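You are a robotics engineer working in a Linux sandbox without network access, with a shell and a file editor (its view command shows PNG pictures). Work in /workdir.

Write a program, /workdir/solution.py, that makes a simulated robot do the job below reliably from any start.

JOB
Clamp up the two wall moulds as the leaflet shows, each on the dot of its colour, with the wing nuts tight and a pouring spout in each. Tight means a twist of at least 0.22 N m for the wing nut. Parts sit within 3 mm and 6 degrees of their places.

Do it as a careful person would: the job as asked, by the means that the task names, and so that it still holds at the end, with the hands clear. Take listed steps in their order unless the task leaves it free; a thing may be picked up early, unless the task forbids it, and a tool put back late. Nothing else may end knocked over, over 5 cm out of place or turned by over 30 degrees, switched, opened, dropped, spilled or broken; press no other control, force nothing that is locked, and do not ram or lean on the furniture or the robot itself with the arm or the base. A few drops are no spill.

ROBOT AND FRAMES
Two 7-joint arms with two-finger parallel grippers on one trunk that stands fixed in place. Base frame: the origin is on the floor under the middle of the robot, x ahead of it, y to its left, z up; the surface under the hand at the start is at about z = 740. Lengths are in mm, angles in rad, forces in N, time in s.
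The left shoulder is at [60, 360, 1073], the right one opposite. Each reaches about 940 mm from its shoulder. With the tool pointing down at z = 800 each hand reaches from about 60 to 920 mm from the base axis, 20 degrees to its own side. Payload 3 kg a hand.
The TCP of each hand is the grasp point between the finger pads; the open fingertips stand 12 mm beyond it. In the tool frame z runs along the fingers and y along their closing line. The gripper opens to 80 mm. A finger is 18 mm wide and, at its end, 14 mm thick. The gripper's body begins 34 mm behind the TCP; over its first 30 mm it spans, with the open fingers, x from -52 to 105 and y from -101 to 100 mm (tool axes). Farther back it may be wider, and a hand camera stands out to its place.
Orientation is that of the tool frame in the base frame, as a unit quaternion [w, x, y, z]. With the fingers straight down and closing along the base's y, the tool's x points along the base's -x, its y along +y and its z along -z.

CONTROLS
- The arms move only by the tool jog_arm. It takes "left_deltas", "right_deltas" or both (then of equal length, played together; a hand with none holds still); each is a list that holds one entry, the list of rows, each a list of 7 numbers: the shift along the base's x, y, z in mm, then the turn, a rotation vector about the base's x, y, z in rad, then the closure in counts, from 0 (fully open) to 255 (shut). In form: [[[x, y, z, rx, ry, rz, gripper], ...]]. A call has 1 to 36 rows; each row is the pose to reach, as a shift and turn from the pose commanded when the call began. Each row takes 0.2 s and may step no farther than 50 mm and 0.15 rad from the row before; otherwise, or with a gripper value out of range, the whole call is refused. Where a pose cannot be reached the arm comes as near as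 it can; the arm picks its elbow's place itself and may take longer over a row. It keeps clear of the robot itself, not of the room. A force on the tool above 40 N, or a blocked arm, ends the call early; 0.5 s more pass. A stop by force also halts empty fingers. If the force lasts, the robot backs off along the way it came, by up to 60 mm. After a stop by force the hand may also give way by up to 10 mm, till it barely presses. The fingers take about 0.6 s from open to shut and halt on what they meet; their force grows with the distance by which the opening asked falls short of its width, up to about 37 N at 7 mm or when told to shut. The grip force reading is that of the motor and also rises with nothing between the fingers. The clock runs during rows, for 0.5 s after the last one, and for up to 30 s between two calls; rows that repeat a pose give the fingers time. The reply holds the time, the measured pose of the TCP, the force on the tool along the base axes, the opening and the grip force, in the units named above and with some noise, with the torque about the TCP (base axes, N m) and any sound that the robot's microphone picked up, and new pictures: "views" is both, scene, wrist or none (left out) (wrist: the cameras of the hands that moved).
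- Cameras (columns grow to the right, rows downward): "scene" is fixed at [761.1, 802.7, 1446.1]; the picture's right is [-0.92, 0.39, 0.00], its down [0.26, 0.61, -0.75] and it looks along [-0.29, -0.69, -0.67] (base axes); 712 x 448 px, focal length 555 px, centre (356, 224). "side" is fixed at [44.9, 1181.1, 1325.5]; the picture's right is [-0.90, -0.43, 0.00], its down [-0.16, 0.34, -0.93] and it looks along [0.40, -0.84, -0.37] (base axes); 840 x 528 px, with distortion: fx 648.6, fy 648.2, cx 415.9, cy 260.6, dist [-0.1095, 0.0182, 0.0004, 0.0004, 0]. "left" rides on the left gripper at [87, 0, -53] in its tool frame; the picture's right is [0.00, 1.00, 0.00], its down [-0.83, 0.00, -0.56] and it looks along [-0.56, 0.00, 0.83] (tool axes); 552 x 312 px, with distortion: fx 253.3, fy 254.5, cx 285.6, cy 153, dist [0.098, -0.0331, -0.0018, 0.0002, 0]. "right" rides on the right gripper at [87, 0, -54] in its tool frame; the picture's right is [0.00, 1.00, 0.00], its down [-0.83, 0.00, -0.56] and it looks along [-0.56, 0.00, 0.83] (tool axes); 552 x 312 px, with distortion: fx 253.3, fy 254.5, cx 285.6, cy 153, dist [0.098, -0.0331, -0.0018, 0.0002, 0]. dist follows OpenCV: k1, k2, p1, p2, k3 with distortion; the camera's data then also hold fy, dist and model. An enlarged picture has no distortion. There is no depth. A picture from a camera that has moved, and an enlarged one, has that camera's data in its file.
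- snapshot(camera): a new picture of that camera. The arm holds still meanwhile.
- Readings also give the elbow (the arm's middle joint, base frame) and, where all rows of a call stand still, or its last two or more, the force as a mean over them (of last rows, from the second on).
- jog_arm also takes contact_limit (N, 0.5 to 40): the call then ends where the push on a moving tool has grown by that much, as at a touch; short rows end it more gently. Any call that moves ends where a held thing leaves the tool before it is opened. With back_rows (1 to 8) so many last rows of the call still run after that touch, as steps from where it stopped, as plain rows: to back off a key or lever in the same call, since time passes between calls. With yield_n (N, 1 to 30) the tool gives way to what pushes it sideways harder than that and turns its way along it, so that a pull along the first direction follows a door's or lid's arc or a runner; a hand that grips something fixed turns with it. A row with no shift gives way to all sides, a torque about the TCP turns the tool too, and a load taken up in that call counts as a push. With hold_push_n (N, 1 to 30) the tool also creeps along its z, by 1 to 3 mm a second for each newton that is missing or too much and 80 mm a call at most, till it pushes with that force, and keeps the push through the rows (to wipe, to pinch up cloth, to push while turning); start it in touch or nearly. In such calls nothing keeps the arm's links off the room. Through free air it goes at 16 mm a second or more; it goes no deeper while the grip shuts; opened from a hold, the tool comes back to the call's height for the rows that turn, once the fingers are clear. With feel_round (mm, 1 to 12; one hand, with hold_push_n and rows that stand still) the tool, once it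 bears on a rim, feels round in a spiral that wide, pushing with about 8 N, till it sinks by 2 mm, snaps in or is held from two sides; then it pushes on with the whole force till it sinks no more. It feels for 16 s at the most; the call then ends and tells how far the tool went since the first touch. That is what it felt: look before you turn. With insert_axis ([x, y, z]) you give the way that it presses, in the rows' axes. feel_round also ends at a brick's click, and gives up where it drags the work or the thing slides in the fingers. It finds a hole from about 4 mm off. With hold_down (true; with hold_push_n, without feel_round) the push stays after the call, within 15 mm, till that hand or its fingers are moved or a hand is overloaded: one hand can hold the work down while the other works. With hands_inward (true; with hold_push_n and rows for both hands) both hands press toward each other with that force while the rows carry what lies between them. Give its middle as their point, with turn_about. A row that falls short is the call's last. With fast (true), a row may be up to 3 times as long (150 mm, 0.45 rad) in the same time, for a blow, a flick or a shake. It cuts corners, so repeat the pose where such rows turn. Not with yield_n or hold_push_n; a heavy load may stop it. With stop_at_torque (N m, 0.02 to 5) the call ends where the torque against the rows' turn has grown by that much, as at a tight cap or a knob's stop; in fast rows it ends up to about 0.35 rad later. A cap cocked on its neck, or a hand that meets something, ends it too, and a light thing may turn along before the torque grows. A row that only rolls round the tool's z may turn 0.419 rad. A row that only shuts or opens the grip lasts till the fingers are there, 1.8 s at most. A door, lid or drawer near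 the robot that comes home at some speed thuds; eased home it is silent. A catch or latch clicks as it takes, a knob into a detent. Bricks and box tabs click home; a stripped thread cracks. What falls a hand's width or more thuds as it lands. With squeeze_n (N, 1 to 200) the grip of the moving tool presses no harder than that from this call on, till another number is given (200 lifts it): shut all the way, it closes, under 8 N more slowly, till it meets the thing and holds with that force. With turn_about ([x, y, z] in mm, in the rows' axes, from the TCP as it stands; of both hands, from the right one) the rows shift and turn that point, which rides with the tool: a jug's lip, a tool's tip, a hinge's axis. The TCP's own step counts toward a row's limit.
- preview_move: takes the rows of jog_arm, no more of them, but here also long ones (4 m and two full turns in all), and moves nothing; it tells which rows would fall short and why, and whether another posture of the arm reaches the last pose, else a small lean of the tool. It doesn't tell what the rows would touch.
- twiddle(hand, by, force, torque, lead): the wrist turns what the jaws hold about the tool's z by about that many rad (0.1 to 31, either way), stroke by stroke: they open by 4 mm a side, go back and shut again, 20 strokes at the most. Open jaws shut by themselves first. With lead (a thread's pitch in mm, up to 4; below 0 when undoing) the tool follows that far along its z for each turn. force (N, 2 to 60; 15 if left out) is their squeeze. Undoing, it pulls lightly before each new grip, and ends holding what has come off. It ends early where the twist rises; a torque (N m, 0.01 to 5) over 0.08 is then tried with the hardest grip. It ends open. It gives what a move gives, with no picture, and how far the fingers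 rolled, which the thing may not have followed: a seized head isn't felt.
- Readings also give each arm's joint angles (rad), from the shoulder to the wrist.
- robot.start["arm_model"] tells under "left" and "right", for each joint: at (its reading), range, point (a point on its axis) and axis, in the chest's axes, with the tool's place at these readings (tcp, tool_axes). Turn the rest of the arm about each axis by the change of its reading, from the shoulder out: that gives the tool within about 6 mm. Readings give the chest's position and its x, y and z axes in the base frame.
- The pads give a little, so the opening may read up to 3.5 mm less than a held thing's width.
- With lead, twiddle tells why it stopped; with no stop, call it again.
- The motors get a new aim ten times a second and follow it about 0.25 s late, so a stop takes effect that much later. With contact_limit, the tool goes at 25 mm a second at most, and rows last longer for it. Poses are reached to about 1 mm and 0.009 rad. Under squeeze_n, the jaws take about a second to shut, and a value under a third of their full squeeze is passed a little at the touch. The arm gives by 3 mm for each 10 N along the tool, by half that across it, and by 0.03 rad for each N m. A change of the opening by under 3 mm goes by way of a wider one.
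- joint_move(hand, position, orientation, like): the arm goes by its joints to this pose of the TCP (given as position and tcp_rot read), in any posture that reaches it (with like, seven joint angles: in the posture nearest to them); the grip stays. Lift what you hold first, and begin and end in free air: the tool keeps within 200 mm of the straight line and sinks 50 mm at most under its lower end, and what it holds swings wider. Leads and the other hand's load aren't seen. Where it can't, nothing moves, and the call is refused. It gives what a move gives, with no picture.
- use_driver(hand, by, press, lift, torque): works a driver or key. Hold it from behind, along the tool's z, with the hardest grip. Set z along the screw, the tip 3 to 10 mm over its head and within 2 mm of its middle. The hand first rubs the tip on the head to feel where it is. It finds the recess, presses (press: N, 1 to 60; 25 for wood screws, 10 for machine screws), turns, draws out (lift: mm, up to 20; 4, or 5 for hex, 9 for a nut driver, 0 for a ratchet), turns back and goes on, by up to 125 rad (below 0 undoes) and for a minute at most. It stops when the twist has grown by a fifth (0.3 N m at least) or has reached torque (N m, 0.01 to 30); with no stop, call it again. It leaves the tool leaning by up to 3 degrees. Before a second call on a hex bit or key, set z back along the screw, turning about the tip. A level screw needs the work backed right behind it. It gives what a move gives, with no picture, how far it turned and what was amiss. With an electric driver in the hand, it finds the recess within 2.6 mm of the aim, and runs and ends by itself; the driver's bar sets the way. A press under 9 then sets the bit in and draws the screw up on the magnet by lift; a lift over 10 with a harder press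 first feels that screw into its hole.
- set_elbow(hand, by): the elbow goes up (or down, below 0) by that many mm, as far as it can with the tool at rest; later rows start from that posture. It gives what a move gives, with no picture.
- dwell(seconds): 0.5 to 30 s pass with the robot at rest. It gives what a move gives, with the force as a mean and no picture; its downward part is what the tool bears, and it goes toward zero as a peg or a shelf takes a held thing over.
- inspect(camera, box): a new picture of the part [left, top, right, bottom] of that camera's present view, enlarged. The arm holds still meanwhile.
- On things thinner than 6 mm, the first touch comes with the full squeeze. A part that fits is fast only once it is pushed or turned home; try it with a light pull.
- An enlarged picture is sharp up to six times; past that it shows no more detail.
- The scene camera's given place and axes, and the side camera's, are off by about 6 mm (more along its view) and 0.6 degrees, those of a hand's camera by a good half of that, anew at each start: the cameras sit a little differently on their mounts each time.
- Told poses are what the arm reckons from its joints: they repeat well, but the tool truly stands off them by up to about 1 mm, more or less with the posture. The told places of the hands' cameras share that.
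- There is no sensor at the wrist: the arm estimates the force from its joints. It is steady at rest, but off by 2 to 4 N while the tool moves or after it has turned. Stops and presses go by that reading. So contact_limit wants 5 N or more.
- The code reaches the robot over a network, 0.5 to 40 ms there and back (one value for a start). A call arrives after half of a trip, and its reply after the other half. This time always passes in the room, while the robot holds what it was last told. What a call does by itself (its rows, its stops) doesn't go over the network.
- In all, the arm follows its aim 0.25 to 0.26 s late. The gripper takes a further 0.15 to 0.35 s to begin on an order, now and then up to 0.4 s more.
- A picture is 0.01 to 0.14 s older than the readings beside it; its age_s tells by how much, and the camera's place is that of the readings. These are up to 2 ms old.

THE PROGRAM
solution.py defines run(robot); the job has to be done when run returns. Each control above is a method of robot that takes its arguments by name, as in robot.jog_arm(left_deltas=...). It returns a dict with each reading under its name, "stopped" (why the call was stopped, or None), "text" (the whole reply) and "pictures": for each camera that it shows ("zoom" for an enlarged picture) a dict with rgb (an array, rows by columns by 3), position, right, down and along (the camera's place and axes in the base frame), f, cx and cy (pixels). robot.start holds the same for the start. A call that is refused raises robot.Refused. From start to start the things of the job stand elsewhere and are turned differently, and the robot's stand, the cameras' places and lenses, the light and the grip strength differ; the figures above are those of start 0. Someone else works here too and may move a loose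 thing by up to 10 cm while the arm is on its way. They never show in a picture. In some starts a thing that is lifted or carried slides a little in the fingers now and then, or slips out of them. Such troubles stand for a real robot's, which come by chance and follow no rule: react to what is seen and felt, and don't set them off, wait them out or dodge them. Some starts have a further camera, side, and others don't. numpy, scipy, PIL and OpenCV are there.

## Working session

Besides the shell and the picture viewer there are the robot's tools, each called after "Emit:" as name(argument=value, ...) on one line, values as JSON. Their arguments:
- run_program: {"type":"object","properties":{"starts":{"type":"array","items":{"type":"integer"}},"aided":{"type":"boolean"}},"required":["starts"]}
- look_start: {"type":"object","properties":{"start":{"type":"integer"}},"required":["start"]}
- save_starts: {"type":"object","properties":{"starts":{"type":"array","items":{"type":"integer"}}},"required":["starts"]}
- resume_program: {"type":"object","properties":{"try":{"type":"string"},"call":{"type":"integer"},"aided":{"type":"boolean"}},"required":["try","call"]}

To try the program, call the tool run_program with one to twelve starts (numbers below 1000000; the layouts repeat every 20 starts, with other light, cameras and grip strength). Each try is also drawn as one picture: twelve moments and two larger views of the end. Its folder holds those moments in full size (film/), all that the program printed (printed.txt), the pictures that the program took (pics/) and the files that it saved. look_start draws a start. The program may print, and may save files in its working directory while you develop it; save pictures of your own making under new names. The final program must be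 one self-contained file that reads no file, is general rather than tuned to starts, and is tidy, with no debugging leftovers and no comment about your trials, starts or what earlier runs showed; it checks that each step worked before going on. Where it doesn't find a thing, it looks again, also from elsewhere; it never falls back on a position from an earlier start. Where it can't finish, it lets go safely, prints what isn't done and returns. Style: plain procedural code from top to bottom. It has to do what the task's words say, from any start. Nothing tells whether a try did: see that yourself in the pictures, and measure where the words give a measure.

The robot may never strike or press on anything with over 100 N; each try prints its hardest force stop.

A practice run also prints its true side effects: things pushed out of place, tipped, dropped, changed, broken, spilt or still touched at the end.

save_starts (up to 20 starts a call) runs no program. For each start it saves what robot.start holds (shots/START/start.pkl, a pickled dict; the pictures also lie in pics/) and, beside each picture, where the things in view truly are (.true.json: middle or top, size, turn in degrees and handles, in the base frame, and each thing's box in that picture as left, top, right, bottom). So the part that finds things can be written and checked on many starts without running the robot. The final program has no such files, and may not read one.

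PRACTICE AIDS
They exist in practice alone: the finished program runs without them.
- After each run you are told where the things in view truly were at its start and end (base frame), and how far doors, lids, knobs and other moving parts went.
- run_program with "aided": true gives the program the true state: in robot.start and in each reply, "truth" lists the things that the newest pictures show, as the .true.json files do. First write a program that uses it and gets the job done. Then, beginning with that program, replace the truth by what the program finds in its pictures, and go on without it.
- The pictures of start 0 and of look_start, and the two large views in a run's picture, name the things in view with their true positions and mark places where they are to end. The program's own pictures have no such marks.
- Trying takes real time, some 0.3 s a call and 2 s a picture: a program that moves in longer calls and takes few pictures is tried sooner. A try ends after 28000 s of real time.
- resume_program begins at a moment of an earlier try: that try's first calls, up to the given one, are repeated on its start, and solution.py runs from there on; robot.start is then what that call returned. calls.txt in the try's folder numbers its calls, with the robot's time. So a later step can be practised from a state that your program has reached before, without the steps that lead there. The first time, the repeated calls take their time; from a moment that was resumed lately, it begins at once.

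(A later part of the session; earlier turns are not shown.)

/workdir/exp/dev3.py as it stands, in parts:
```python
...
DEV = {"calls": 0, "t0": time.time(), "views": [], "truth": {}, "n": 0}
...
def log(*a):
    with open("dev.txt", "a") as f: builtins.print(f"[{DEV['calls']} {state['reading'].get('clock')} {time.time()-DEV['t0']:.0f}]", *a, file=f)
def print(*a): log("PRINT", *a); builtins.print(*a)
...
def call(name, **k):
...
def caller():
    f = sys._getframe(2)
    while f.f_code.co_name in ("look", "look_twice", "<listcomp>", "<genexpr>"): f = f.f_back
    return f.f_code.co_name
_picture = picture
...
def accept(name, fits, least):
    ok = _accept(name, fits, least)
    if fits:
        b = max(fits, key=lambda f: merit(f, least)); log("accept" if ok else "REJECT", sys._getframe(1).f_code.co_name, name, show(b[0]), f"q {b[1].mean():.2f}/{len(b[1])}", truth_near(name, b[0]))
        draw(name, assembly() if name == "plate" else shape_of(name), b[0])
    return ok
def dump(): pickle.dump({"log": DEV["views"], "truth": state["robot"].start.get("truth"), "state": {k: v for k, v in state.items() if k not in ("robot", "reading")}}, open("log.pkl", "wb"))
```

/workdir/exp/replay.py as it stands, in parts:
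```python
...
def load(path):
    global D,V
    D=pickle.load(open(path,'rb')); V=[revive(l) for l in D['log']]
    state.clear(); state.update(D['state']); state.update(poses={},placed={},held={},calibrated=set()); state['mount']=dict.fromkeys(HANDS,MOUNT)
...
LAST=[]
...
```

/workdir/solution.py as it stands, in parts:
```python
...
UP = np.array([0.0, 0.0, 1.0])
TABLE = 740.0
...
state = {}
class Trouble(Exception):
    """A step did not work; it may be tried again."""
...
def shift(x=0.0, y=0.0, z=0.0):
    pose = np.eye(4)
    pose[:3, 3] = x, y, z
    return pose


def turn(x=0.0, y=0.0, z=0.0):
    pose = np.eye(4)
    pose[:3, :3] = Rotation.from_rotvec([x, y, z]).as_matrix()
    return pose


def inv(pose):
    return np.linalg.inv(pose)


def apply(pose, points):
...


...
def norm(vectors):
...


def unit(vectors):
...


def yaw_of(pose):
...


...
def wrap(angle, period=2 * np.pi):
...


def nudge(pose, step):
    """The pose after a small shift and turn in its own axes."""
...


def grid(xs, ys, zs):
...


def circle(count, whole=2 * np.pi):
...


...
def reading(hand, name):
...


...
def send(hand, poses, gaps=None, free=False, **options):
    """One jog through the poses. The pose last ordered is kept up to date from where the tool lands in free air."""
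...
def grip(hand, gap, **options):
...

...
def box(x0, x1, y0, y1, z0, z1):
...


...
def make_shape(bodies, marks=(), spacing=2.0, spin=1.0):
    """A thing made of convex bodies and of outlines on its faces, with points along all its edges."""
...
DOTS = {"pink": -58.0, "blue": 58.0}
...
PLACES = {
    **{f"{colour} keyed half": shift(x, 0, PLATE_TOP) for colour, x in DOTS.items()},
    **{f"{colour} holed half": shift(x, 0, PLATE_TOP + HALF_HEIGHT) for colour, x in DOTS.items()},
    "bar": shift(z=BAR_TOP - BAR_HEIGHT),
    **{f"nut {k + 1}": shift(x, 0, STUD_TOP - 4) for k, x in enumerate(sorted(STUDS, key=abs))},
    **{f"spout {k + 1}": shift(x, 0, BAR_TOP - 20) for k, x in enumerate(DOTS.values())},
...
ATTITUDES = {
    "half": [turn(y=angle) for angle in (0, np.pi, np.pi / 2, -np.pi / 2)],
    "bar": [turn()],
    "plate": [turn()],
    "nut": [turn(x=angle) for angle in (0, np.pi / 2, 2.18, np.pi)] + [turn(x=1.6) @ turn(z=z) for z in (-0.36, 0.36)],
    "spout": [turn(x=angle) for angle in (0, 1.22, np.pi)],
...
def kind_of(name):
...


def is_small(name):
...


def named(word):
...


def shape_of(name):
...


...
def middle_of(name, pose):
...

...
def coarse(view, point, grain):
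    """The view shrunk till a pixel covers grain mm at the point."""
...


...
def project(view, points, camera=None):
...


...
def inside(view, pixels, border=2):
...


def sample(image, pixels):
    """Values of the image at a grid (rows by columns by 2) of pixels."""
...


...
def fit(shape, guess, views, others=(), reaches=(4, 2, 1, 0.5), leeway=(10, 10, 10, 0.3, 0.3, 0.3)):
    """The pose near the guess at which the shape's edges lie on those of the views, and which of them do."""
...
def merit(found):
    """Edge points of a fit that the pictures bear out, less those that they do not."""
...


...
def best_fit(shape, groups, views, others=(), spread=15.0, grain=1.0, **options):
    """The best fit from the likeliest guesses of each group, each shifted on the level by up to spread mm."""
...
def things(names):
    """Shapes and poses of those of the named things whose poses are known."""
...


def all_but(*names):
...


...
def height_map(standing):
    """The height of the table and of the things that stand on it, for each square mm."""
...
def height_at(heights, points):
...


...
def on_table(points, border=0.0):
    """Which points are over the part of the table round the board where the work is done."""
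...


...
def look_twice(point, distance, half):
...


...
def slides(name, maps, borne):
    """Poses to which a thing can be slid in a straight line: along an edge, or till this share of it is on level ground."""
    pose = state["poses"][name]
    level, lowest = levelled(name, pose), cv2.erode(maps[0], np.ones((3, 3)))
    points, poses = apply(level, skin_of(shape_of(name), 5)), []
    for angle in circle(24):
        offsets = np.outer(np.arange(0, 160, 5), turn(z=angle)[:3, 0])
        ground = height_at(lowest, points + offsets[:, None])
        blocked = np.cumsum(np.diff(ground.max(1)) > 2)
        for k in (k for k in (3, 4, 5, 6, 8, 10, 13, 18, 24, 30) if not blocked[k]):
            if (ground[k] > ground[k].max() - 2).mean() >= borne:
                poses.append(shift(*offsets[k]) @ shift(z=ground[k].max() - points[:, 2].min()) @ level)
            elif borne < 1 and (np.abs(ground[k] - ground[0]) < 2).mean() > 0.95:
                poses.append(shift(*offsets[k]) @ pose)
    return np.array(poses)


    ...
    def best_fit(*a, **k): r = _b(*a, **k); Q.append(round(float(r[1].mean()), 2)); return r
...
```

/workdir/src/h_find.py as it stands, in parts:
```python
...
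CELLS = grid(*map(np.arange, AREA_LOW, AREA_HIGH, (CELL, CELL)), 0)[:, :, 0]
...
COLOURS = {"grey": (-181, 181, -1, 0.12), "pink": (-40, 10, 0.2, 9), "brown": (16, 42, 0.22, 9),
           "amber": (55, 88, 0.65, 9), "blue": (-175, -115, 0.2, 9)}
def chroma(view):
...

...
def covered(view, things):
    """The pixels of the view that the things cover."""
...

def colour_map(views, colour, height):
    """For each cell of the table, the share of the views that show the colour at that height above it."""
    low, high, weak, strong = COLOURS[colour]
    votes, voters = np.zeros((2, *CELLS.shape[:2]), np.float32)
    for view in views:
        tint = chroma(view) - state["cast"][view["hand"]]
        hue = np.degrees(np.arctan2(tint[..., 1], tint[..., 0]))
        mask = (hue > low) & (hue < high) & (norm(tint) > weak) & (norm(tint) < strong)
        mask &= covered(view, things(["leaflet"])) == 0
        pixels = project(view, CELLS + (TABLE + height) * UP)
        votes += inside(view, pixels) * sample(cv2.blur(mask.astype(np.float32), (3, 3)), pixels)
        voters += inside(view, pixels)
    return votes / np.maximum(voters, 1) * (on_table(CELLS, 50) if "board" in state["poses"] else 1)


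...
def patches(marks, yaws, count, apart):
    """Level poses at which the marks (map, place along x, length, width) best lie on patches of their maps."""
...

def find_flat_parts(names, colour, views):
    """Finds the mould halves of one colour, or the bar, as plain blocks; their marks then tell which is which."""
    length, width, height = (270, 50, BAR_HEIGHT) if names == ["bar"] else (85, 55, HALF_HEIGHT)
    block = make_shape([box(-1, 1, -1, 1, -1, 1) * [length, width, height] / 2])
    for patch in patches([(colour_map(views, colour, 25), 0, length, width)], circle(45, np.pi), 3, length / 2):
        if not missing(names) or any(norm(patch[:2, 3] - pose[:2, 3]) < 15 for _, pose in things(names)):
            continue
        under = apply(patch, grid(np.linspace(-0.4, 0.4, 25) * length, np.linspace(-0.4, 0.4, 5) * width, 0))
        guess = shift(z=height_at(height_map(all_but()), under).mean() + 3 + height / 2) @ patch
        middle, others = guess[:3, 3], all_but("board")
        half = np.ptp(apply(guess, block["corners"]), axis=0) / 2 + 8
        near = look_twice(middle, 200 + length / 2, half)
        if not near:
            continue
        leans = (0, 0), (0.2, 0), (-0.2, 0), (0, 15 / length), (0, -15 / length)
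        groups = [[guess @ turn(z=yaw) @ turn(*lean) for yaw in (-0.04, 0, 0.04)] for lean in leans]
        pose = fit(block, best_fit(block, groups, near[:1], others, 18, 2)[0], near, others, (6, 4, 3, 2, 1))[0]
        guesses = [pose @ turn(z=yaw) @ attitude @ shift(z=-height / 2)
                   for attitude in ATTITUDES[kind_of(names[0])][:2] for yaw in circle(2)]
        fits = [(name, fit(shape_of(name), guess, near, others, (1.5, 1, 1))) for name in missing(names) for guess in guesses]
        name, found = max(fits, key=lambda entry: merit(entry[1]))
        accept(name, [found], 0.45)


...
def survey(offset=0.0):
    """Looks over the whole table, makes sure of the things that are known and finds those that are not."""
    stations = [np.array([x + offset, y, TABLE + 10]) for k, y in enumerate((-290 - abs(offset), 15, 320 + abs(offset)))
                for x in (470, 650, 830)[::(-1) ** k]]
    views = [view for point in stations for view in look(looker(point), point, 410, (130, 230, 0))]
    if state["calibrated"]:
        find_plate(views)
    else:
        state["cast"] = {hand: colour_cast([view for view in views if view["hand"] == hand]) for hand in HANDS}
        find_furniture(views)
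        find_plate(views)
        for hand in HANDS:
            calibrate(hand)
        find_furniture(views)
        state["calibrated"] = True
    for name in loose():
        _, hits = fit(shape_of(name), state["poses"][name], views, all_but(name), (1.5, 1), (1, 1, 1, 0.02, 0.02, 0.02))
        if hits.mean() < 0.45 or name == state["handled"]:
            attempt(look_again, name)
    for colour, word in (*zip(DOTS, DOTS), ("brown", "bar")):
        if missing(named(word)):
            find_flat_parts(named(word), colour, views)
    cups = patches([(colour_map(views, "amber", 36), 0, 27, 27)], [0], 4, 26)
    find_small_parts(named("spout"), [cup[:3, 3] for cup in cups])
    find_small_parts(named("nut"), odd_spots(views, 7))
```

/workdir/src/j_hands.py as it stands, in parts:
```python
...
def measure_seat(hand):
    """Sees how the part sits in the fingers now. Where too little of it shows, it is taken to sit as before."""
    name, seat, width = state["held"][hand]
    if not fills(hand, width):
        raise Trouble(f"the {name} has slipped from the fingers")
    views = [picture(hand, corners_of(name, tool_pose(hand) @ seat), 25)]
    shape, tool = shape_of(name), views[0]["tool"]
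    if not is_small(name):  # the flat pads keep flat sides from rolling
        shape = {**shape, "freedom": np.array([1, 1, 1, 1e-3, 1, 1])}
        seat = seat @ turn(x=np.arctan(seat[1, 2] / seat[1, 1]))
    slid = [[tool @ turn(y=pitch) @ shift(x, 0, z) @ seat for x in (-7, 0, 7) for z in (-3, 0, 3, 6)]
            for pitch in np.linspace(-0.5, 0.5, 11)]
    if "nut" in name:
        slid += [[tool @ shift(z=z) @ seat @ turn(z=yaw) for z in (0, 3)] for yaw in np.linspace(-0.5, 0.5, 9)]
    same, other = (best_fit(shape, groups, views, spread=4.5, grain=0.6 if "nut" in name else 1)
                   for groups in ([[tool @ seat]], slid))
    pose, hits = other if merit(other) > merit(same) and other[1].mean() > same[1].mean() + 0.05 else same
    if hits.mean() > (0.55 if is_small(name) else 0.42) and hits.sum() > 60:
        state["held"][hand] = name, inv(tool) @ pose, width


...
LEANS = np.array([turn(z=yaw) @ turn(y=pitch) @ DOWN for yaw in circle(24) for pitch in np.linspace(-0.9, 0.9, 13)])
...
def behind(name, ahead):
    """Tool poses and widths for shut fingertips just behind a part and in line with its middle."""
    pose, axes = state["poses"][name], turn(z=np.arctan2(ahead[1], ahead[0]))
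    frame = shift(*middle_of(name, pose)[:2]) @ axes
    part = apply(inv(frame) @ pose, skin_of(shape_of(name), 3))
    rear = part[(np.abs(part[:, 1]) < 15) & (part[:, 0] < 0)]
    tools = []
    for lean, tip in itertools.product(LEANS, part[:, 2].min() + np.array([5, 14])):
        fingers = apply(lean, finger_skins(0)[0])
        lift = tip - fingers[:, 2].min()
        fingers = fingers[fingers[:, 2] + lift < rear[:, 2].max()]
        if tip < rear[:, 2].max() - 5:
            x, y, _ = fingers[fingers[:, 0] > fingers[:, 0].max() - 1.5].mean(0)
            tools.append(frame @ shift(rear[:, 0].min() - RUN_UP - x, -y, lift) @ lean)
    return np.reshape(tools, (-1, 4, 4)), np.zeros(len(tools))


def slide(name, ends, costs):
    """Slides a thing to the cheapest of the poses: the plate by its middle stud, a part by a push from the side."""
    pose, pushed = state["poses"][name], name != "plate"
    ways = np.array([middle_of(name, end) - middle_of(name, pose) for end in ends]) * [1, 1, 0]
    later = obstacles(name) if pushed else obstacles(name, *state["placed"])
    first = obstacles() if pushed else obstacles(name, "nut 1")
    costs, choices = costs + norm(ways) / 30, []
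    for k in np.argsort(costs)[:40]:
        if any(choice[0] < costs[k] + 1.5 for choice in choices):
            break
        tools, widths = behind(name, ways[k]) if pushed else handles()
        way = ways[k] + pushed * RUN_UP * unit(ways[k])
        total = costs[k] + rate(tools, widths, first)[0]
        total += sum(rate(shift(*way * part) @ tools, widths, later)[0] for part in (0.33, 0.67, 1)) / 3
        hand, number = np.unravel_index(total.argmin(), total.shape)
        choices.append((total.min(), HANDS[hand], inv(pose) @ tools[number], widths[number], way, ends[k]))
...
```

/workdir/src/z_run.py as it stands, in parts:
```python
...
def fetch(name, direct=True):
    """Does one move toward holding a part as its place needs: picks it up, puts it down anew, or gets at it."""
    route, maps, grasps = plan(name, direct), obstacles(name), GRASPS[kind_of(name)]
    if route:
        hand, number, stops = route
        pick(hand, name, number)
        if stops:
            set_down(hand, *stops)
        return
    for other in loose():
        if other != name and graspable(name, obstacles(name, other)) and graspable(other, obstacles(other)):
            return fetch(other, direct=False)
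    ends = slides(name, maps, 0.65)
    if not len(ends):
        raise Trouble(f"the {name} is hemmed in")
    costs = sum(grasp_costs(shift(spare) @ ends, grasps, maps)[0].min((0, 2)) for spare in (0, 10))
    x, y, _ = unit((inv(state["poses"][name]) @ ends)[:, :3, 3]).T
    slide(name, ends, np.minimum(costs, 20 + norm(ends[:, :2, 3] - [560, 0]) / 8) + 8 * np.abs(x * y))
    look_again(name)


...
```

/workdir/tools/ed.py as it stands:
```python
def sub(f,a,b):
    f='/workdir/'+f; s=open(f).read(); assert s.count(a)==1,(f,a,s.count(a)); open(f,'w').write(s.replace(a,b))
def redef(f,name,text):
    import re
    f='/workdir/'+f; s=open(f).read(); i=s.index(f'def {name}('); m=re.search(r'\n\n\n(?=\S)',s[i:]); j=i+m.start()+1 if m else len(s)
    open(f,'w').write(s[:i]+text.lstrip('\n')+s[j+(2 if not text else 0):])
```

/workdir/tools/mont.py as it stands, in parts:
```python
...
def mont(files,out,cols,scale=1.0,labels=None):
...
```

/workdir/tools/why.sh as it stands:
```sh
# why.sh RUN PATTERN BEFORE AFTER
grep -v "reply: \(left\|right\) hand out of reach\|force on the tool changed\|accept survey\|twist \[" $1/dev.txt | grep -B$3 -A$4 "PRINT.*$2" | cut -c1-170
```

```bash
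cd /workdir && sed -i 's/hits.sum() > 60/hits.sum() > 45/' src/j_hands.py && ls -d runs/01[3-9]* runs/02* | wc -l; grep -H -B6 "left the tool" runs/01[3-9]*/dev.txt runs/020*/dev.txt 2>/dev/null | grep "left the tool\|> " | cut -c1-170 | head -40; echo; grep -H "seat " runs/01[3-9]*/dev.txt runs/02*/dev.txt | python -c "
import sys,re
import numpy as np
for l in sys.stdin:
    m=re.search(r'change \[(.*?)\] \[(.*?)\] q \[(.*?)\]',l)
    if m and m[3] and 'nut' not in l and (np.abs(np.array(m[1].split(),float)).max()>3 or np.abs(np.array(m[2].split(),float)).max()>4): print(l.strip().replace('/dev.txt','')[5:150])
"
```

```text
47
runs/018_start3/dev.txt-[760 1045.1 1399] > put_in left
runs/018_start3/dev.txt:[767 1055.2 1409]    reply: heard: thud | stopped in row 6 (left hand): the held thing left the tool; the commanded pose is now the measur
runs/018_start3/dev.txt:[767 1055.2 1409] PRINT Setback: the left hand was stopped on its way (stopped in row 6 (left hand): the held thing left the tool; the commanded p
runs/018_start9/dev.txt-[1866 2605.9 3715] > recover 1
runs/018_start9/dev.txt-[1867 2608.7 3718] > put_in left
runs/018_start9/dev.txt:[1875 2633.0 3748]    reply: heard: thud | stopped in row 7 (left hand): the held thing left the tool; the commanded pose is now the measur
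runs/018_start9/dev.txt:[1875 2633.0 3748] PRINT Setback: the left hand was stopped on its way (stopped in row 7 (left hand): the held thing left the tool; the commanded 

018_start3:[158 258.7 256] seat pink keyed half change [-0.04  0.19  4.96] [ 0.3 -0.6  0.4] q [0.39, 0.82] open 54.6
018_start3:[165 269.2 269] seat pink keyed half change [-0.17  0.06  3.02] [ 0.3 -0.1 -0. ] q [0.79, 0.79] open 54.5
018_start9:[500 913.3 943] seat blue keyed half change [-0.6  -0.03  0.45] [-0.1  4.3 -0.2] q [0.71, 0.78] open 54.5
018_start9:[559 1020.4 1088] seat pink holed half change [ 0.09 -0.02  6.11] [-0.   0.  -0.1] q [0.6, 0.94] open 54.8
018_start9:[1912 2689.3 3804] seat spout 2 change [-0.57 -0.38 -2.56] [ 0.  -6.9  0.2] q [0.92, 0.97] open 28.5
021_start10:[1017 1411.3 2289] seat spout 1 change [ 4.98 -0.66 -3.86] [0.3 3.2 0.1] q [0.39, 0.98] open 29.3
021_start12:[267 437.7 639] seat pink holed half change [-0.04  0.02  4.85] [ 0.   0.1 -0. ] q [0.41, 0.92] open 54.8
021_start5:[143 246.4 372] seat pink keyed half change [0.08 0.03 6.6 ] [-0.  -0.4  0.1] q [0.78, 0.8] open 54.2
021_start5:[248 436.4 645] seat blue holed half change [-0.17 -0.1   3.46] [ 0.3 -0.   0.3] q [0.97, 0.97] open 55.0
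021_start7:[120 232.7 372] seat bar change [1.05 0.42 3.58] [ 0.  -0.1  0.1] q [0.91, 0.91] open 49.6
021_start7:[364 723.0 1081] seat blue keyed half change [-0.01 -0.06  9.75] [-0.  -0.1  0.1] q [0.42, 0.78] open 54.4
021_start7:[472 915.0 1373] seat bar change [-0.06  0.02  3.97] [ 0.   0.  -0.1] q [1.0, 1.0] open 49.6
```

```bash
cd /workdir && for s in 3 9; do bash tools/why.sh runs/018_start$s "left the tool" 5 12 | cut -c1-150; echo; done
```

```text
[757 1041.2 1394] feel False left [-0.09 -0.6  -0.5 ] F [-0.5  1.6  1. ]
[760 1045.1 1398] seat nut 2 change [ 0.64 -0.5   0.99] [-0.1  0.2  0.4] q [0.4, 0.82] open 15.1
[760 1045.1 1399] > put_in left
[765 1052.0 1407] accept sight_plate plate [781.   84.4 749.9] yaw -92.1 tilt 0.4 q 0.46/1399 ERR [-0.9 -0.9 -1.1] -0.1 0.4
[767 1055.2 1409]    reply: heard: thud | stopped in row 6 (left hand): the held thing left the tool; the commanded pose is now the measur
[767 1055.2 1409] PRINT Setback: the left hand was stopped on its way (stopped in row 6 (left hand): the held thing left the tool; the commanded pose 
[767 1055.2 1409] > recover 1
[768 1056.7 1410] > survey 0
[790 1085.0 1435] accept find_plate plate [781.   85.2 750.3] yaw -92.0 tilt 0.6 q 0.37/4726 ERR [-1.3 -0.  -0.7] -0.0 0.6
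[794 1091.9 1441] accept find_small_parts nut 2 [786.4 312.7 750.7] yaw 147.0 tilt 0.1 q 0.72/448 ERR [-0.6 -0.3 -0.3] 0.0 0.1
[794 1091.9 1442] > fetch nut 2
[794 1091.9 1446] > pick left nut 2 47
[797 1101.6 1452] accept last_look nut 2 [786.6 312.4 750.2] yaw 146.9 tilt 1.3 q 0.83/189 ERR [-0.4 -0.4 -0.8] -0.1 1.3
[799 1103.7 1454] accept last_look nut 2 [784.2 313.9 749.5] yaw 144.9 tilt 3.8 q 0.70/37 ERR [-2.1  0.9 -1.5] -2.1 3.8
[801 1107.5 1456] feel False left [ 0.3  -0.12  0.31] F [-2.   1.  -0.6]
[804 1111.2 1461] seat nut 2 change [ 0.12 -0.16 -0.67] [-0.2 -1.5 -2.2] q [0.71, 0.71] open 15.0
[804 1111.2 1461] > set_down left
[806 1114.8 1465] seat nut 2 change [-1.33  0.03  1.12] [-0.1  1.5  0.1] q [0.84, 0.84] open 15.0

[1866 2605.9 3715] PRINT Setback: the plate is no longer where it was
[1866 2605.9 3715] > recover 1
[1867 2608.7 3718] > put_in left
[1873 2625.3 3739] REJECT sight_plate plate [745.5 110.2 752.2] yaw -89.6 tilt 0.7 q 0.33/3295 ERR [-0.   1.3  1.2] -0.6 0.7
[1875 2633.0 3748]    reply: heard: thud | stopped in row 7 (left hand): the held thing left the tool; the commanded pose is now the measur
[1875 2633.0 3748] PRINT Setback: the left hand was stopped on its way (stopped in row 7 (left hand): the held thing left the tool; the commanded pose
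[1875 2633.0 3748] > recover 2
[1876 2634.5 3749] > survey -60
[1897 2659.9 3776] accept find_plate plate [744.5 111.  752.5] yaw -89.6 tilt 0.2 q 0.37/4141 ERR [-1.6  2.   1.5] -0.6 0.2
[1901 2666.5 3783] accept find_small_parts spout 2 [498.9 302.8 743.6] yaw 102.7 tilt 70.6 q 0.90/267 ERR [ 0.   0.5 -0.8] -47.3 0.6
[1901 2666.5 3784] > fetch spout 2
[1901 2666.5 3786] > pick left spout 2 116
[1905 2679.1 3794] accept last_look spout 2 [499.5 303.1 744.6] yaw 102.6 tilt 69.5 q 0.98/223 ERR [0.6 0.8 0.6] -47.4 -0.5
[1907 2681.5 3796] accept last_look spout 2 [501.6 305.7 738.8] yaw 100.2 tilt 61.7 q 0.95/122 ERR [ 1.6  2.1 -2.3] -49.8 -8.3
[1909 2685.3 3798] feel False left [-0.65  0.24  0.04] F [ 1.3 -0.5  0.8]
[1912 2689.3 3804] seat spout 2 change [-0.57 -0.38 -2.56] [ 0.  -6.9  0.2] q [0.92, 0.97] open 28.5
[1912 2689.3 3804] > put_in left
[1916 2696.8 3815] accept sight_plate plate [746.2 111.  751.2] yaw -89.8 tilt 0.3 q 0.47/2779 ERR [-0.   2.   0.2] -0.8 0.3
```

```bash
cd /workdir && python - <<'E'
exec(open('tools/ed.py').read())
redef('src/h_find.py','colour_map','''
def coloured(view, colour):
    """The pixels of the view that have the colour."""
    low, high, weak, strong = COLOURS[colour]
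    tint = chroma(view) - state["cast"][view["hand"]]
    hue = np.degrees(np.arctan2(tint[..., 1], tint[..., 0]))
    return (hue > low) & (hue < high) & (norm(tint) > weak) & (norm(tint) < strong)


def colour_map(views, colour, height, but=()):
    """For each cell of the table, the share of the views that show the colour at that height, but for the named things."""
    votes, voters = np.zeros((2, *CELLS.shape[:2]), np.float32)
    for view in views:
        mask = coloured(view, colour) & (covered(view, things(["leaflet", *but])) == 0)
        pixels = project(view, CELLS + (TABLE + height) * UP)
        votes += inside(view, pixels) * sample(cv2.blur(mask.astype(np.float32), (3, 3)), pixels)
        voters += inside(view, pixels)
    return votes / np.maximum(voters, 1) * (on_table(CELLS, 50) if "board" in state["poses"] else 1)
''')
redef('src/h_find.py','find_flat_parts','''
def block_of(name):
    """A half or the bar as a plain block round its middle, and its size."""
    size = np.ptp(shape_of(name)["solids"][0]["corners"], axis=0)
    return make_shape([box(-1, 1, -1, 1, -1, 1) * size / 2]), size


def name_block(names, pose, views):
    """Notes a block as that one of the missing parts whose marks it bears."""
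    if all(norm(middle_of(name, state["poses"][name]) - pose[:3, 3]) > 10 for name in names if name in state["poses"]):
        guesses = [pose @ turn(z=yaw) @ attitude @ shift(z=-block_of(names[0])[1][2] / 2)
                   for attitude in ATTITUDES[kind_of(names[0])][:2] for yaw in circle(2)]
        fits = [(name, fit(shape_of(name), guess, views, all_but("board"), (1.5, 1, 1)))
                for name in missing(names) for guess in guesses]
        name, found = max(fits, key=lambda entry: merit(entry[1]))
        accept(name, [found], 0.45)


def find_flat_parts(names, colour, views):
    """Finds the mould halves of one colour, or the bar, where they lie nearly level."""
    block, (length, width, height) = block_of(names[0])
    for patch in patches([(colour_map(views, colour, 25), 0, length, width)], circle(45, np.pi), 3, length / 2):
        if not missing(names) or any(norm(patch[:2, 3] - pose[:2, 3]) < 15 for _, pose in things(names)):
            continue
        under = apply(patch, grid(np.linspace(-0.4, 0.4, 25) * length, np.linspace(-0.4, 0.4, 5) * width, 0))
        guess, others = shift(z=height_at(height_map(all_but()), under).mean() + 3 + height / 2) @ patch, all_but("board")
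        if near := look_twice(guess[:3, 3], 200 + length / 2, np.ptp(apply(guess, block["corners"]), axis=0) / 2 + 8):
            leans = (0, 0), (0.2, 0), (-0.2, 0), (0, 15 / length), (0, -15 / length)
            groups = [[guess @ turn(z=yaw) @ turn(*lean) for yaw in (0, -0.04, 0.04)] for lean in leans]
            rough, _ = best_fit(block, groups, near[:1], others, 18, 2)
            name_block(names, fit(block, rough, near, others, (6, 4, 3, 2, 1))[0], near)


def covering_poses(names, colour, views, guess):
    """Poses of a block, leaning any way, that cover the most of the colour for which no known part accounts."""
    def worth(pose):
        return sum(gain[covered(view, [(block, pose)]) > 0].sum() for view, gain in zip(views, gains))

    (block, size), chance = block_of(names[0]), np.random.default_rng(0)
    views = [coarse(view, guess[:3, 3], 2.5) for view in views if inside(view, project(view, guess[:3, 3]))]
    gains = [np.where(coloured(view, colour), 1.0 - covered(view, things(["leaflet", *names])), -1) for view in views]
    poses = [guess @ turn(z=yaw) @ turn(x=roll) for yaw in circle(4, np.pi) for roll in circle(3, np.pi)]
    for stride in np.geomspace(14, 1, 30):
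        steps = chance.normal(0, stride, (24, 6)) / [1, 1, 1, *size[[1, 0, 0]] / 2]
        jolts = [np.eye(4), *(nudge(np.eye(4), step) for step in steps)]
        poses = [max(pose @ jolts, key=worth) for pose in poses]
    return sorted(poses, key=worth)[-6:]


def find_fallen_parts(names, colour, views):
    """Finds a half or the bar where it has fallen against, or onto, something else."""
    block, (length, _, height) = block_of(names[0])
    spots = patches([(colour_map(views, colour, 45, names), 0, 0.6 * length, 30)], circle(12, np.pi), 2, length)
    for spot in spots + [pose for _, pose in things(names)]:
        guess = shift(*spot[:2, 3], height_at(height_map(all_but()), spot[:3, 3]) + height / 2) @ turn(z=yaw_of(spot))
        if missing(names) and (near := look_twice(guess[:3, 3], 240 + length / 2, (length / 2 + 25, length / 2 + 25, 20))):
            groups = [[pose] for pose in (guess, *covering_poses(names, colour, views + near, guess))]
            name_block(names, best_fit(block, groups, near, all_but("board"), 4.5, 1.5)[0], near)
''')
sub('src/h_find.py','''        if missing(named(word)):
            find_flat_parts(named(word), colour, views)
''','''        if missing(named(word)):
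            find(named(word), colour, views)
''')
sub('src/h_find.py','''    for colour, word in (*zip(DOTS, DOTS), ("brown", "bar")):
''','''    for find, (colour, word) in itertools.product((find_flat_parts, find_fallen_parts), (*zip(DOTS, DOTS), ("brown", "bar"))):
''')
sub('src/j_hands.py','''    tools = []
    for lean, tip in itertools.product(LEANS, part[:, 2].min() + np.array([5, 14])):
''','''    tools, steep = [], not is_small(name) and abs(pose[2, 2]) < 0.7
    tips = [rear[:, 2].max() - 8] if steep else [part[:, 2].min() + 5, max(part[:, 2].min() + 14, rear[:, 2].min() + 5)]
    for lean, tip in itertools.product(LEANS, tips):
''')
sub('src/j_hands.py','"""Tool poses and widths for shut fingertips just behind a part and in line with its middle."""','"""Tool poses and widths for shut fingertips just behind a part\'s middle: low down, or high up to tip it over."""')
sub('src/j_hands.py','np.argsort(costs)[:40]','np.argsort(costs)')
sub('src/z_run.py','''    x, y, _ = unit((inv(state["poses"][name]) @ ends)[:, :3, 3]).T
    slide(name, ends, np.minimum(costs, 20 + norm(ends[:, :2, 3] - [560, 0]) / 8) + 8 * np.abs(x * y))
''','''    pose = state["poses"][name]
    x, y, z = np.abs(unit([middle_of(name, end) - middle_of(name, pose) for end in ends] * (1 - UP)) @ pose[:3, :3]).T
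    slide(name, ends, np.minimum(costs, 20 + norm(ends[:, :2, 3] - [560, 0]) / 8) + 8 * (x * y - z))
''')
E
cat > exp/e11.py <<'E'

RNG = np.random.default_rng()
DROPS = {n: int(RNG.integers(1, 4)) if RNG.random() < (0.4 if is_small(n) else 0.8) else 0 for n in PLACES}
DEV["drops"] = []
def snapshot_state(): return {k: (dict(v) if isinstance(v, dict) else v) for k, v in state.items() if k in ("poses", "placed", "mount", "cast")}
_pic2 = picture
def picture(hand, points, margin=6):
    f = sys._getframe(1); who = f.f_code.co_name + f.f_back.f_code.co_name
    v = _picture(hand, points, margin); DEV["view"] = v
    DEV["views"].append({"tag": caller(), "c": np.mean(points, 0), "opening": float(reading(hand, "opening")), "call": DEV["calls"], **{a: v[a] for a in ("hand", "rgb", "tool", "f", "centre")}})
    if hand in state["held"] and (who.startswith("sight_plate") or who == "measure_seatmeasure_seat" and DEV.get("sighted")):
        name = state["held"][hand][0]; DEV["sighted"] = who.startswith("sight_plate"); DROPS[name] -= 1
        if DROPS[name] == 0:
            a = state["aim"][hand]; g = reading(hand, "opening") + 16; d = np.r_[RNG.normal(0, 4, 2), 1]
            send(hand, [shift(*d * k) @ a for k in range(1, 6)], [g] * 5); grip(hand, g); grip(hand, 0)
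            DEV["lost"] = name; DEV["surveys"] = 0
            raise Trouble(f"INJECTED drop of {name}")
    return v
_survey = survey
def survey(offset=0.0):
    first, before = len(DEV["views"]), snapshot_state()
    _survey(offset)
    for name in missing(PLACES) if "lost" in DEV else []:
        log("STILL MISSING", name)
    name = DEV.get("lost")
    if not name: return
    key = "keyed" if "keyed" in name else "holed" if "holed" in name else kind_of(name)
    T = call("snapshot", camera="scene").get("truth", [])
    known = [middle_of(n, p) for n, p in before["poses"].items() if key in n and n != name]
    C = [t for t in T if key in t["name"] and "tilt" in t and all(norm(k - t["centre"]) > 9 for k in known)]
    log("TRUTH", name, [(t["centre"], t["yaw"], t["tilt"]) for t in C], "FOUND" if name in state["poses"] else "NOTFOUND")
    DEV["drops"].append({"name": name, "views": (first, len(DEV["views"])), "before": before, "after": snapshot_state(), "truth": C})
    DEV["surveys"] += 1
    if name not in state["poses"] and C and DEV["surveys"] > 1:
        t = C[0]; c = np.array(t["centre"]); mid = shift(*-middle_of(name, np.eye(4))); L = max(t["size"])
        G = [shift(*c) @ turn(z=b) @ turn(x=np.radians(t["tilt"])) @ turn(z=y - b) @ mid for b in circle(24) for y in circle(120)]
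        G = [g for g in G if "spout" in name or abs(wrap(yaw_of(g) - np.radians(t["yaw"]))) < 0.04][::120 if "spout" in name else 1]
        near = look_twice(c, 200 + L / 2, (L / 2 + 15,) * 2 + (20,)); log("CHEAT")
        accept(name, [best_fit(shape_of(name), [[g] for g in G], near, all_but(), 1.5)], 0.3)
    if name in state["poses"]: DEV["lost"] = None
_run = run
def run(robot):
    try: _run(robot)
    finally:
        dump(); pickle.dump(DEV["drops"], open("drops.pkl", "wb")); print(round(time.time() - DEV["t0"]), "s")
E
cat src/*.py exp/dev3.py exp/e11.py > solution.py; python -m pyflakes solution.py | head; cat exp/replay.py; cat exp/plan3.py
```

```text
exec(open('/workdir/tools/off.py').read())
import time,os
def truth_near(name, pose):
    key = "keyed" if "keyed" in name else "holed" if "holed" in name else kind_of(name); c = middle_of(name, pose)
    C = [t for t in D['truth'] if key in t["name"] and "tilt" in t]
    if not C: return ""
    t = min(C, key=lambda t: norm(c - t["centre"]))
    return f"ERR {(c - t['centre']).round(1)} {wrap(np.degrees(yaw_of(pose)) - t['yaw'], 360 if key in ('keyed', 'plate') else 180):.1f} {np.degrees(tilt_of(pose)) - t['tilt']:.1f}"
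def load(path):
    global D,V
    D=pickle.load(open(path,'rb')); V=[revive(l) for l in D['log']]
    state.clear(); state.update(D['state']); state.update(poses={},placed={},held={},calibrated=set()); state['mount']=dict.fromkeys(HANDS,MOUNT)
def look(hand,point,distance,half,yaw=0,lean=0,side=0):
    f=sys._getframe(1)
    while f.f_code.co_name in ('<listcomp>','look_twice'): f=f.f_back
    tag=f.f_code.co_name
    if tag in('calibrate','survey'):
        C=[v for v in V if v['tag'] in (tag,'<listcomp>' if tag=='survey' else 0) and not v.get('used') and (v['hand']==hand or tag=='survey')]
        if not C: return []
        C[0]['used']=1; LAST[:]=C[:1]; return C[:1]
    C=[v for v in V if v['tag']==tag and norm((v['c']-point)[:2])<20]
    k=int(side*SIDE[hand]<0); C=sorted(C,key=lambda v:norm((v['c']-point)[:2]).round(1))[k:k+1]; LAST[:]=C or LAST
    if not C: print('   no logged view at',point)
    return C
LAST=[]
_accept=accept
def accept(name,fits,least):
    ok=_accept(name,fits,least)
    if fits:
        b=max(fits,key=merit); print(f'{time.time()-T0:5.1f}',"accept" if ok else "REJECT", name, show(b[0]), f"q {b[1].mean():.2f}/{len(b[1])}", truth_near(name, b[0]))
        if LAST and name in PLACES: IMS.append(overlay(LAST[0],[(shape_of(name),b[0])],1))
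    return ok
IMS=[];T0=time.time()
if __name__=='__main__' and len(sys.argv)>2:
    for s in sys.argv[2:]:
        print('==',s); T0=time.time(); load(f'runs/{sys.argv[1]}_start{s}/log.pkl')
        try: survey()
        except Trouble as e: print(e)
        print('missing',missing(PLACES))
    mont(IMS,'view/a.png',5,.7)
import time
exec(open('/workdir/tools/off.py').read())
out=[]
def reach_for(hand,name,grasp,gap):
    T=state['poses'][name]@grasp; state['aim'][hand]=T; out.append(f"[SLIDE {name} {hand[0]} at {T[:3,3].round()} z {T[:3,2].round(2)} y {T[:3,1].round(2)}"); return T
def feel(hand,T,*a): out.append(f"by {(T-state['aim'][hand])[:2,3].round()}]")
survey=take_hold=arrive=grip=move=rise=look_again=lambda *a,**k: True
def pick(hand,name,n):
    G=GRASPS[kind_of(name)]; state['held'][hand]=name,inv(G[0][n]),G[1][n]; global T0; T0=state['poses'].pop(name)@G[0][n]
def set_down(hand,poses,onward):
    c=grasp_costs(shift(z=DROP)@poses,held_grasp(hand),obstacles())[0][HANDS.index(hand),:,0]+onward; P=poses[c.argmin()]; name,_,w=state['held'].pop(hand)
    out.append(f"[{name} {hand[0]} w{w:.0f} tilt {180-np.degrees(tilt_of(T0)):.0f} > part {np.degrees(tilt_of(P)):.0f}]")
    state['poses'][name]=settled(name,levelled(name,P))
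for s in map(int,sys.argv[1:]):
    D=pickle.load(open(f'runs/{"015" if s<12 else "020"}_start{s}/log.pkl','rb')); state.clear(); state.update(D['state']); out.clear(); t0=time.time()
    state.update(misgivings={n:0 for n in PLACES},down=set(),tight=set())
    for name in loose(): state['poses'][name]=settled(name,state['poses'][name])
    try:
        for it in range(3):
            if np.isinf(turning_costs([state["poses"]["plate"]],4)): bring_plate_near()
    except Trouble as e: out.append(f"!!{e}")
    for name in loose():
        share_out()
        for it in range(4):
            try:
                other=in_the_way(name); fetch(other or name,direct=other is None)
            except Trouble as e: out.append(f"!!{e}"); break
            if state['held']: break
        else: out.append('!!LOOP')
        state['held']={}
        state['placed'][name]=PLACES[name]@shift(z=-6*('nut' in name)); state['poses'][name]=state['poses']['plate']@state['placed'][name]
    print(s,f'{time.time()-t0:.0f}s',*out,flush=True)
python3.13: No module named pyflakes
```

```bash
cd /workdir && df -h . | tail -1; du -sh runs | cut -f1; export OMP_NUM_THREADS=1 OPENBLAS_NUM_THREADS=1
sed -i 's/^def feel(hand,T,\*a): out.append(\(.*\))$/def feel(hand,T,*a): out.append(\1); state["aim"][hand]=T\ndef tool_pose(h): return state["aim"][h]/' exp/plan3.py
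python exp/plan3.py 3 7 13 9 > /tmp/w1.txt 2>&1 &
cat > /tmp/t1.py <<'E'
import sys; sys.argv=sys.argv[:1]
exec(open('/workdir/exp/replay.py').read().replace("tag=f.f_code.co_name","tag=f.f_code.co_name.replace('fallen','flat')").replace("[:2])<20","[:2])<90"))
def find_flat_parts(*a): pass
load('runs/021_start7/log.pkl'); n=[v['tag'] for v in V].index('last_look'); del V[n:]
survey(); print(missing(PLACES))
E
python /tmp/t1.py; wait; cat /tmp/w1.txt
```

```text
/dev/vda        252G  6.3G   75G   8% /
4.8G
  3.0 accept board [757.41  46.72 740.  ] yaw -90.00 tilt 0.00 q 0.55/1510 ERR [2.4 1.7 0.5] -0.0 0.0
  3.3 accept leaflet [945.6   47.22 740.  ] yaw -89.46 tilt 0.00 q 0.79/258 
  5.9 accept plate [805.27  58.78 750.61] yaw 93.85 tilt 1.13 q 0.42/3494 ERR [ 2.9  2.1 -0.4] -0.2 1.1
 10.3 accept plate [802.96  57.74 750.98] yaw 93.85 tilt 0.12 q 0.62/7998 ERR [ 0.   0.8 -0. ] -0.1 0.1
 13.6 accept plate [803.34  57.08 750.88] yaw 94.00 tilt 0.16 q 0.62/8092 ERR [ 0.4  0.1 -0.1] 0.0 0.2
 14.1 accept board [755.53  45.33 740.  ] yaw -89.91 tilt 0.00 q 0.71/1448 ERR [0.5 0.3 0.5] 0.1 0.0
 14.4 accept leaflet [943.32  45.09 740.  ] yaw -89.22 tilt 0.00 q 0.82/255 
 16.9 accept pink holed half [734.08 324.76 750.62] yaw -118.62 tilt 0.20 q 0.94/460 ERR [ 0.1  0.7 -0.4] 0.4 0.2
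 18.8 accept pink keyed half [880.05 303.56 750.24] yaw -80.49 tilt 0.37 q 0.68/776 ERR [ 0.1  0.5 -0.3] -0.5 0.4
 20.9 accept blue keyed half [623.8  -35.12 750.  ] yaw 79.21 tilt 0.24 q 0.92/778 ERR [ 0.8 -0.1 -0.5] 0.2 0.2
 23.2 accept blue holed half [ 740.58 -195.06  750.54] yaw -90.00 tilt 0.42 q 0.98/528 ERR [ 0.6 -0.  -0.5] -0.0 0.4
 25.5 REJECT bar [596.1  187.26 751.53] yaw 9.22 tilt 16.32 q 0.22/766 ERR [0.4 1.8 1.3] 0.2 12.3
 25.8 accept spout 1 [565.38  98.48 739.94] yaw -0.00 tilt 0.32 q 0.97/416 ERR [ 0.3  0.5 -0.1] 51.0 0.3
 26.8 accept spout 2 [654.69 377.24 743.68] yaw -179.39 tilt 69.43 q 0.76/361 ERR [ 0.4  0.8 -0.2] -47.4 -0.6
 28.5 accept nut 1 [703.21 -24.82 750.65] yaw 153.48 tilt 0.70 q 0.74/482 ERR [ 0.1  0.1 -0.4] -0.5 0.7
 29.2 accept nut 2 [ 702.61 -335.09  740.14] yaw 130.05 tilt 1.12 q 0.77/490 ERR [ 0.5 -0.2  0.1] 1.0 1.1
 33.3 REJECT nut 3 [541.79 197.18 748.58] yaw -46.43 tilt 85.11 q 0.15/234 ERR [-168.6  215.5  -11.6] -20.4 85.1
   no logged view at [652. 196. 765.]
   no logged view at [652. 196. 765.]
   no logged view at [480. 168. 765.]
   no logged view at [480. 168. 765.]
   no logged view at [712. 208. 765.]
   no logged view at [712. 208. 765.]
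   no logged view at [724. 232. 765.]
   no logged view at [724. 232. 765.]
['bar', 'nut 3']
3 31s [SLIDE plate l at [794.  96. 813.] z [ 0. -0. -1.] y [ 0.71  0.71 -0.  ] by [-17. -10.]] [nut 1 r w16 tilt 0 > part 0] [nut 2 r w16 tilt 0 > part 0]
7 93s [bar l w50 tilt 4 > part 0] [SLIDE plate l at [804.  57. 813.] z [ 0.13 -0.07 -0.99] y [0.5  0.87 0.  ] by [-19.  -5.]] [SLIDE pink keyed half l at [930. 293. 772.] z [ 0.55  0.15 -0.83] y [ 0.26 -0.97 -0.  ] by [-58.   0.]] [pink keyed half l w55 tilt 0 > part 0] [blue holed half r w55 tilt 0 > part 0] [nut 3 r w3 tilt 15 > part 0]
13 64s [SLIDE plate l at [794.  46. 813.] z [ 0.13 -0.07 -0.99] y [ 0.5   0.87 -0.  ] by [-13.   8.]] [SLIDE blue keyed half r at [ 919. -219.  772.] z [ 0.55 -0.15 -0.83] y [-0.26 -0.97  0.  ] by [-58.   0.]] [nut 1 r w16 tilt 0 > part 0] [nut 2 r w36 tilt 30 > part 0]
9 39s [nut 2 r w3 tilt 15 > part 0] [SLIDE blue keyed half r at [ 893. -169.  771.] z [ 0.42  0.11 -0.9 ] y [-0.26  0.97  0.  ] by [-46. -12.]]
```

```bash
cd /workdir && python - <<'E'
exec(open('tools/ed.py').read())
sub('src/h_find.py','''            groups = [[pose] for pose in (guess, *covering_poses(names, colour, views + near, guess))]
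            name_block(names, best_fit(block, groups, near, all_but("board"), 4.5, 1.5)[0], near)
''','''            groups = [[pose @ turn(x=roll) for roll in (0, -0.2, 0.2, -0.4, 0.4)]
                      for pose in (guess, *covering_poses(names, colour, views + near, guess))]
            name_block(names, best_fit(block, groups, near, all_but("board"), 4.5, 1.5)[0], near)
''')
E
export OMP_NUM_THREADS=1 OPENBLAS_NUM_THREADS=1
cat > /tmp/t1.py <<'E'
import sys; S=sys.argv[1:]; sys.argv=sys.argv[:1]
exec(open('/workdir/exp/replay.py').read().replace("tag=f.f_code.co_name","tag=f.f_code.co_name.replace('fallen','flat')").replace("[:2])<20","[:2])<90"))
M=[]
for s in S:
    load(f'runs/021_start{s}/log.pkl'); n=[v['tag'] for v in V].index('last_look'); del V[n:]
    state['mount']=D['state']['mount']; state['poses']={k:D['state']['poses'][k] for k in ('board','leaflet','plate')}
    find_fallen_parts(['bar'],'brown',V[:9]); v=LAST[0]; im=v['rgb'].copy(); im[coloured(v,'brown'),2]=255; M.append(Image.fromarray(im))
mont(M,f'/tmp/brown{S[0]}.png',3,.6)
E
python /tmp/t1.py 7 2 4 5 10 12 > /tmp/w1.txt & python /tmp/t1.py 13 14 15 16 18 19; wait; cat /tmp/w1.txt
```

```text
  7.4 accept bar [569.31 120.65 748.37] yaw 156.15 tilt 3.72 q 0.93/766 ERR [-0.1  0.6 -0.6] 0.2 -0.3
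 11.8 accept bar [446.87 260.45 740.87] yaw 95.35 tilt 0.36 q 0.89/864 ERR [-1.1  1.4  0.9] 0.3 0.4
 16.5 accept bar [590.32  44.67 774.6 ] yaw -90.24 tilt 179.94 q 0.99/864 ERR [ 0.3 -0.3 -0.4] -0.2 179.9
 22.5 accept bar [589.34  45.53 762.43] yaw 89.83 tilt 0.11 q 0.99/864 ERR [-0.7  0.5 -0.6] -0.2 0.1
 26.8 accept bar [640.67  95.15 763.25] yaw -89.81 tilt 0.20 q 0.98/864 ERR [0.6 0.1 0.2] 0.2 0.2
 31.8 accept bar [513.33  27.95 760.37] yaw -4.28 tilt 176.41 q 0.93/861 ERR [-0.3 -0.   0.4] -0.3 172.4
  7.5 accept bar [595.98 187.78 750.24] yaw 9.29 tilt 4.34 q 0.87/862 ERR [0.5 0.8 0.2] 0.3 0.3
 12.9 accept bar [590.59  94.4  762.35] yaw -90.11 tilt 0.35 q 0.90/864 ERR [ 0.6 -0.6 -0.7] -0.1 0.3
 18.0 accept bar [590.09 -56.   775.01] yaw 89.77 tilt 178.39 q 0.95/864 ERR [ 0.3 -1.   0. ] -0.2 178.4
 23.3 accept bar [429.3  173.16 740.1 ] yaw 90.72 tilt 0.95 q 0.94/864 ERR [ 0.2 -0.8  0.1] -0.3 1.0
 30.4 accept bar [590.08  45.39 774.67] yaw 90.18 tilt 179.69 q 0.96/864 ERR [ 0.1  0.4 -0.3] 0.2 179.7
 36.0 accept bar [639.15  95.76 762.75] yaw 89.70 tilt 0.33 q 0.98/864 ERR [-0.8  0.7 -0.3] -0.3 0.3
```

View /tmp/brown7.png

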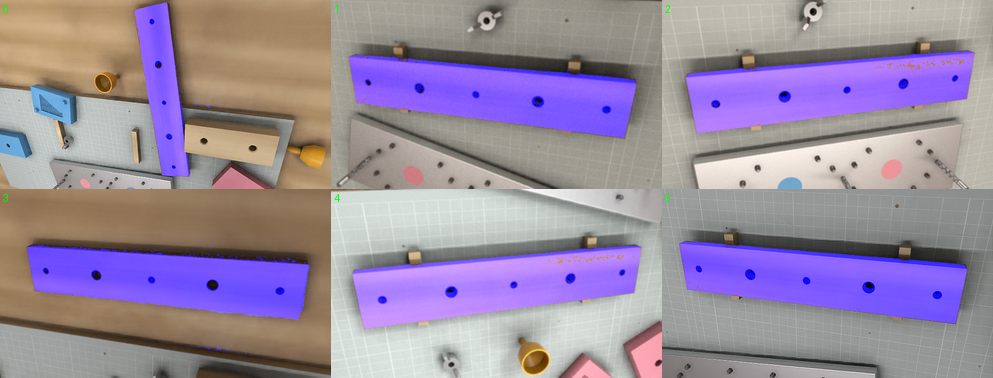

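```bash
cd /workdir && python - <<'E'
exec(open('tools/ed.py').read())
sub('src/h_find.py','''        guesses = [pose @ turn(z=yaw) @ attitude @ shift(z=-block_of(names[0])[1][2] / 2)
''','''        upright = pose @ turn(x=np.pi * (pose[2, 2] < 0))
        guesses = [upright @ turn(z=yaw) @ attitude @ shift(z=-block_of(names[0])[1][2] / 2)
''')
E
export OMP_NUM_THREADS=1; python /tmp/t1.py 4; cat src/*.py exp/dev3.py exp/e11.py > solution.py; python -c "import solution; print(solution.DROPS)"; rm -rf /tmp/src_v4; cp -r src /tmp/src_v4
```

```text
  4.6 accept bar [590.43 -56.   763.02] yaw -90.23 tilt 1.61 q 0.95/864 ERR [ 0.3 -1.   0. ] -0.2 1.6
{'pink keyed half': 2, 'blue keyed half': 3, 'pink holed half': 3, 'blue holed half': 2, 'bar': 0, 'nut 1': 0, 'nut 2': 0, 'nut 3': 1, 'spout 1': 0, 'spout 2': 0}
```

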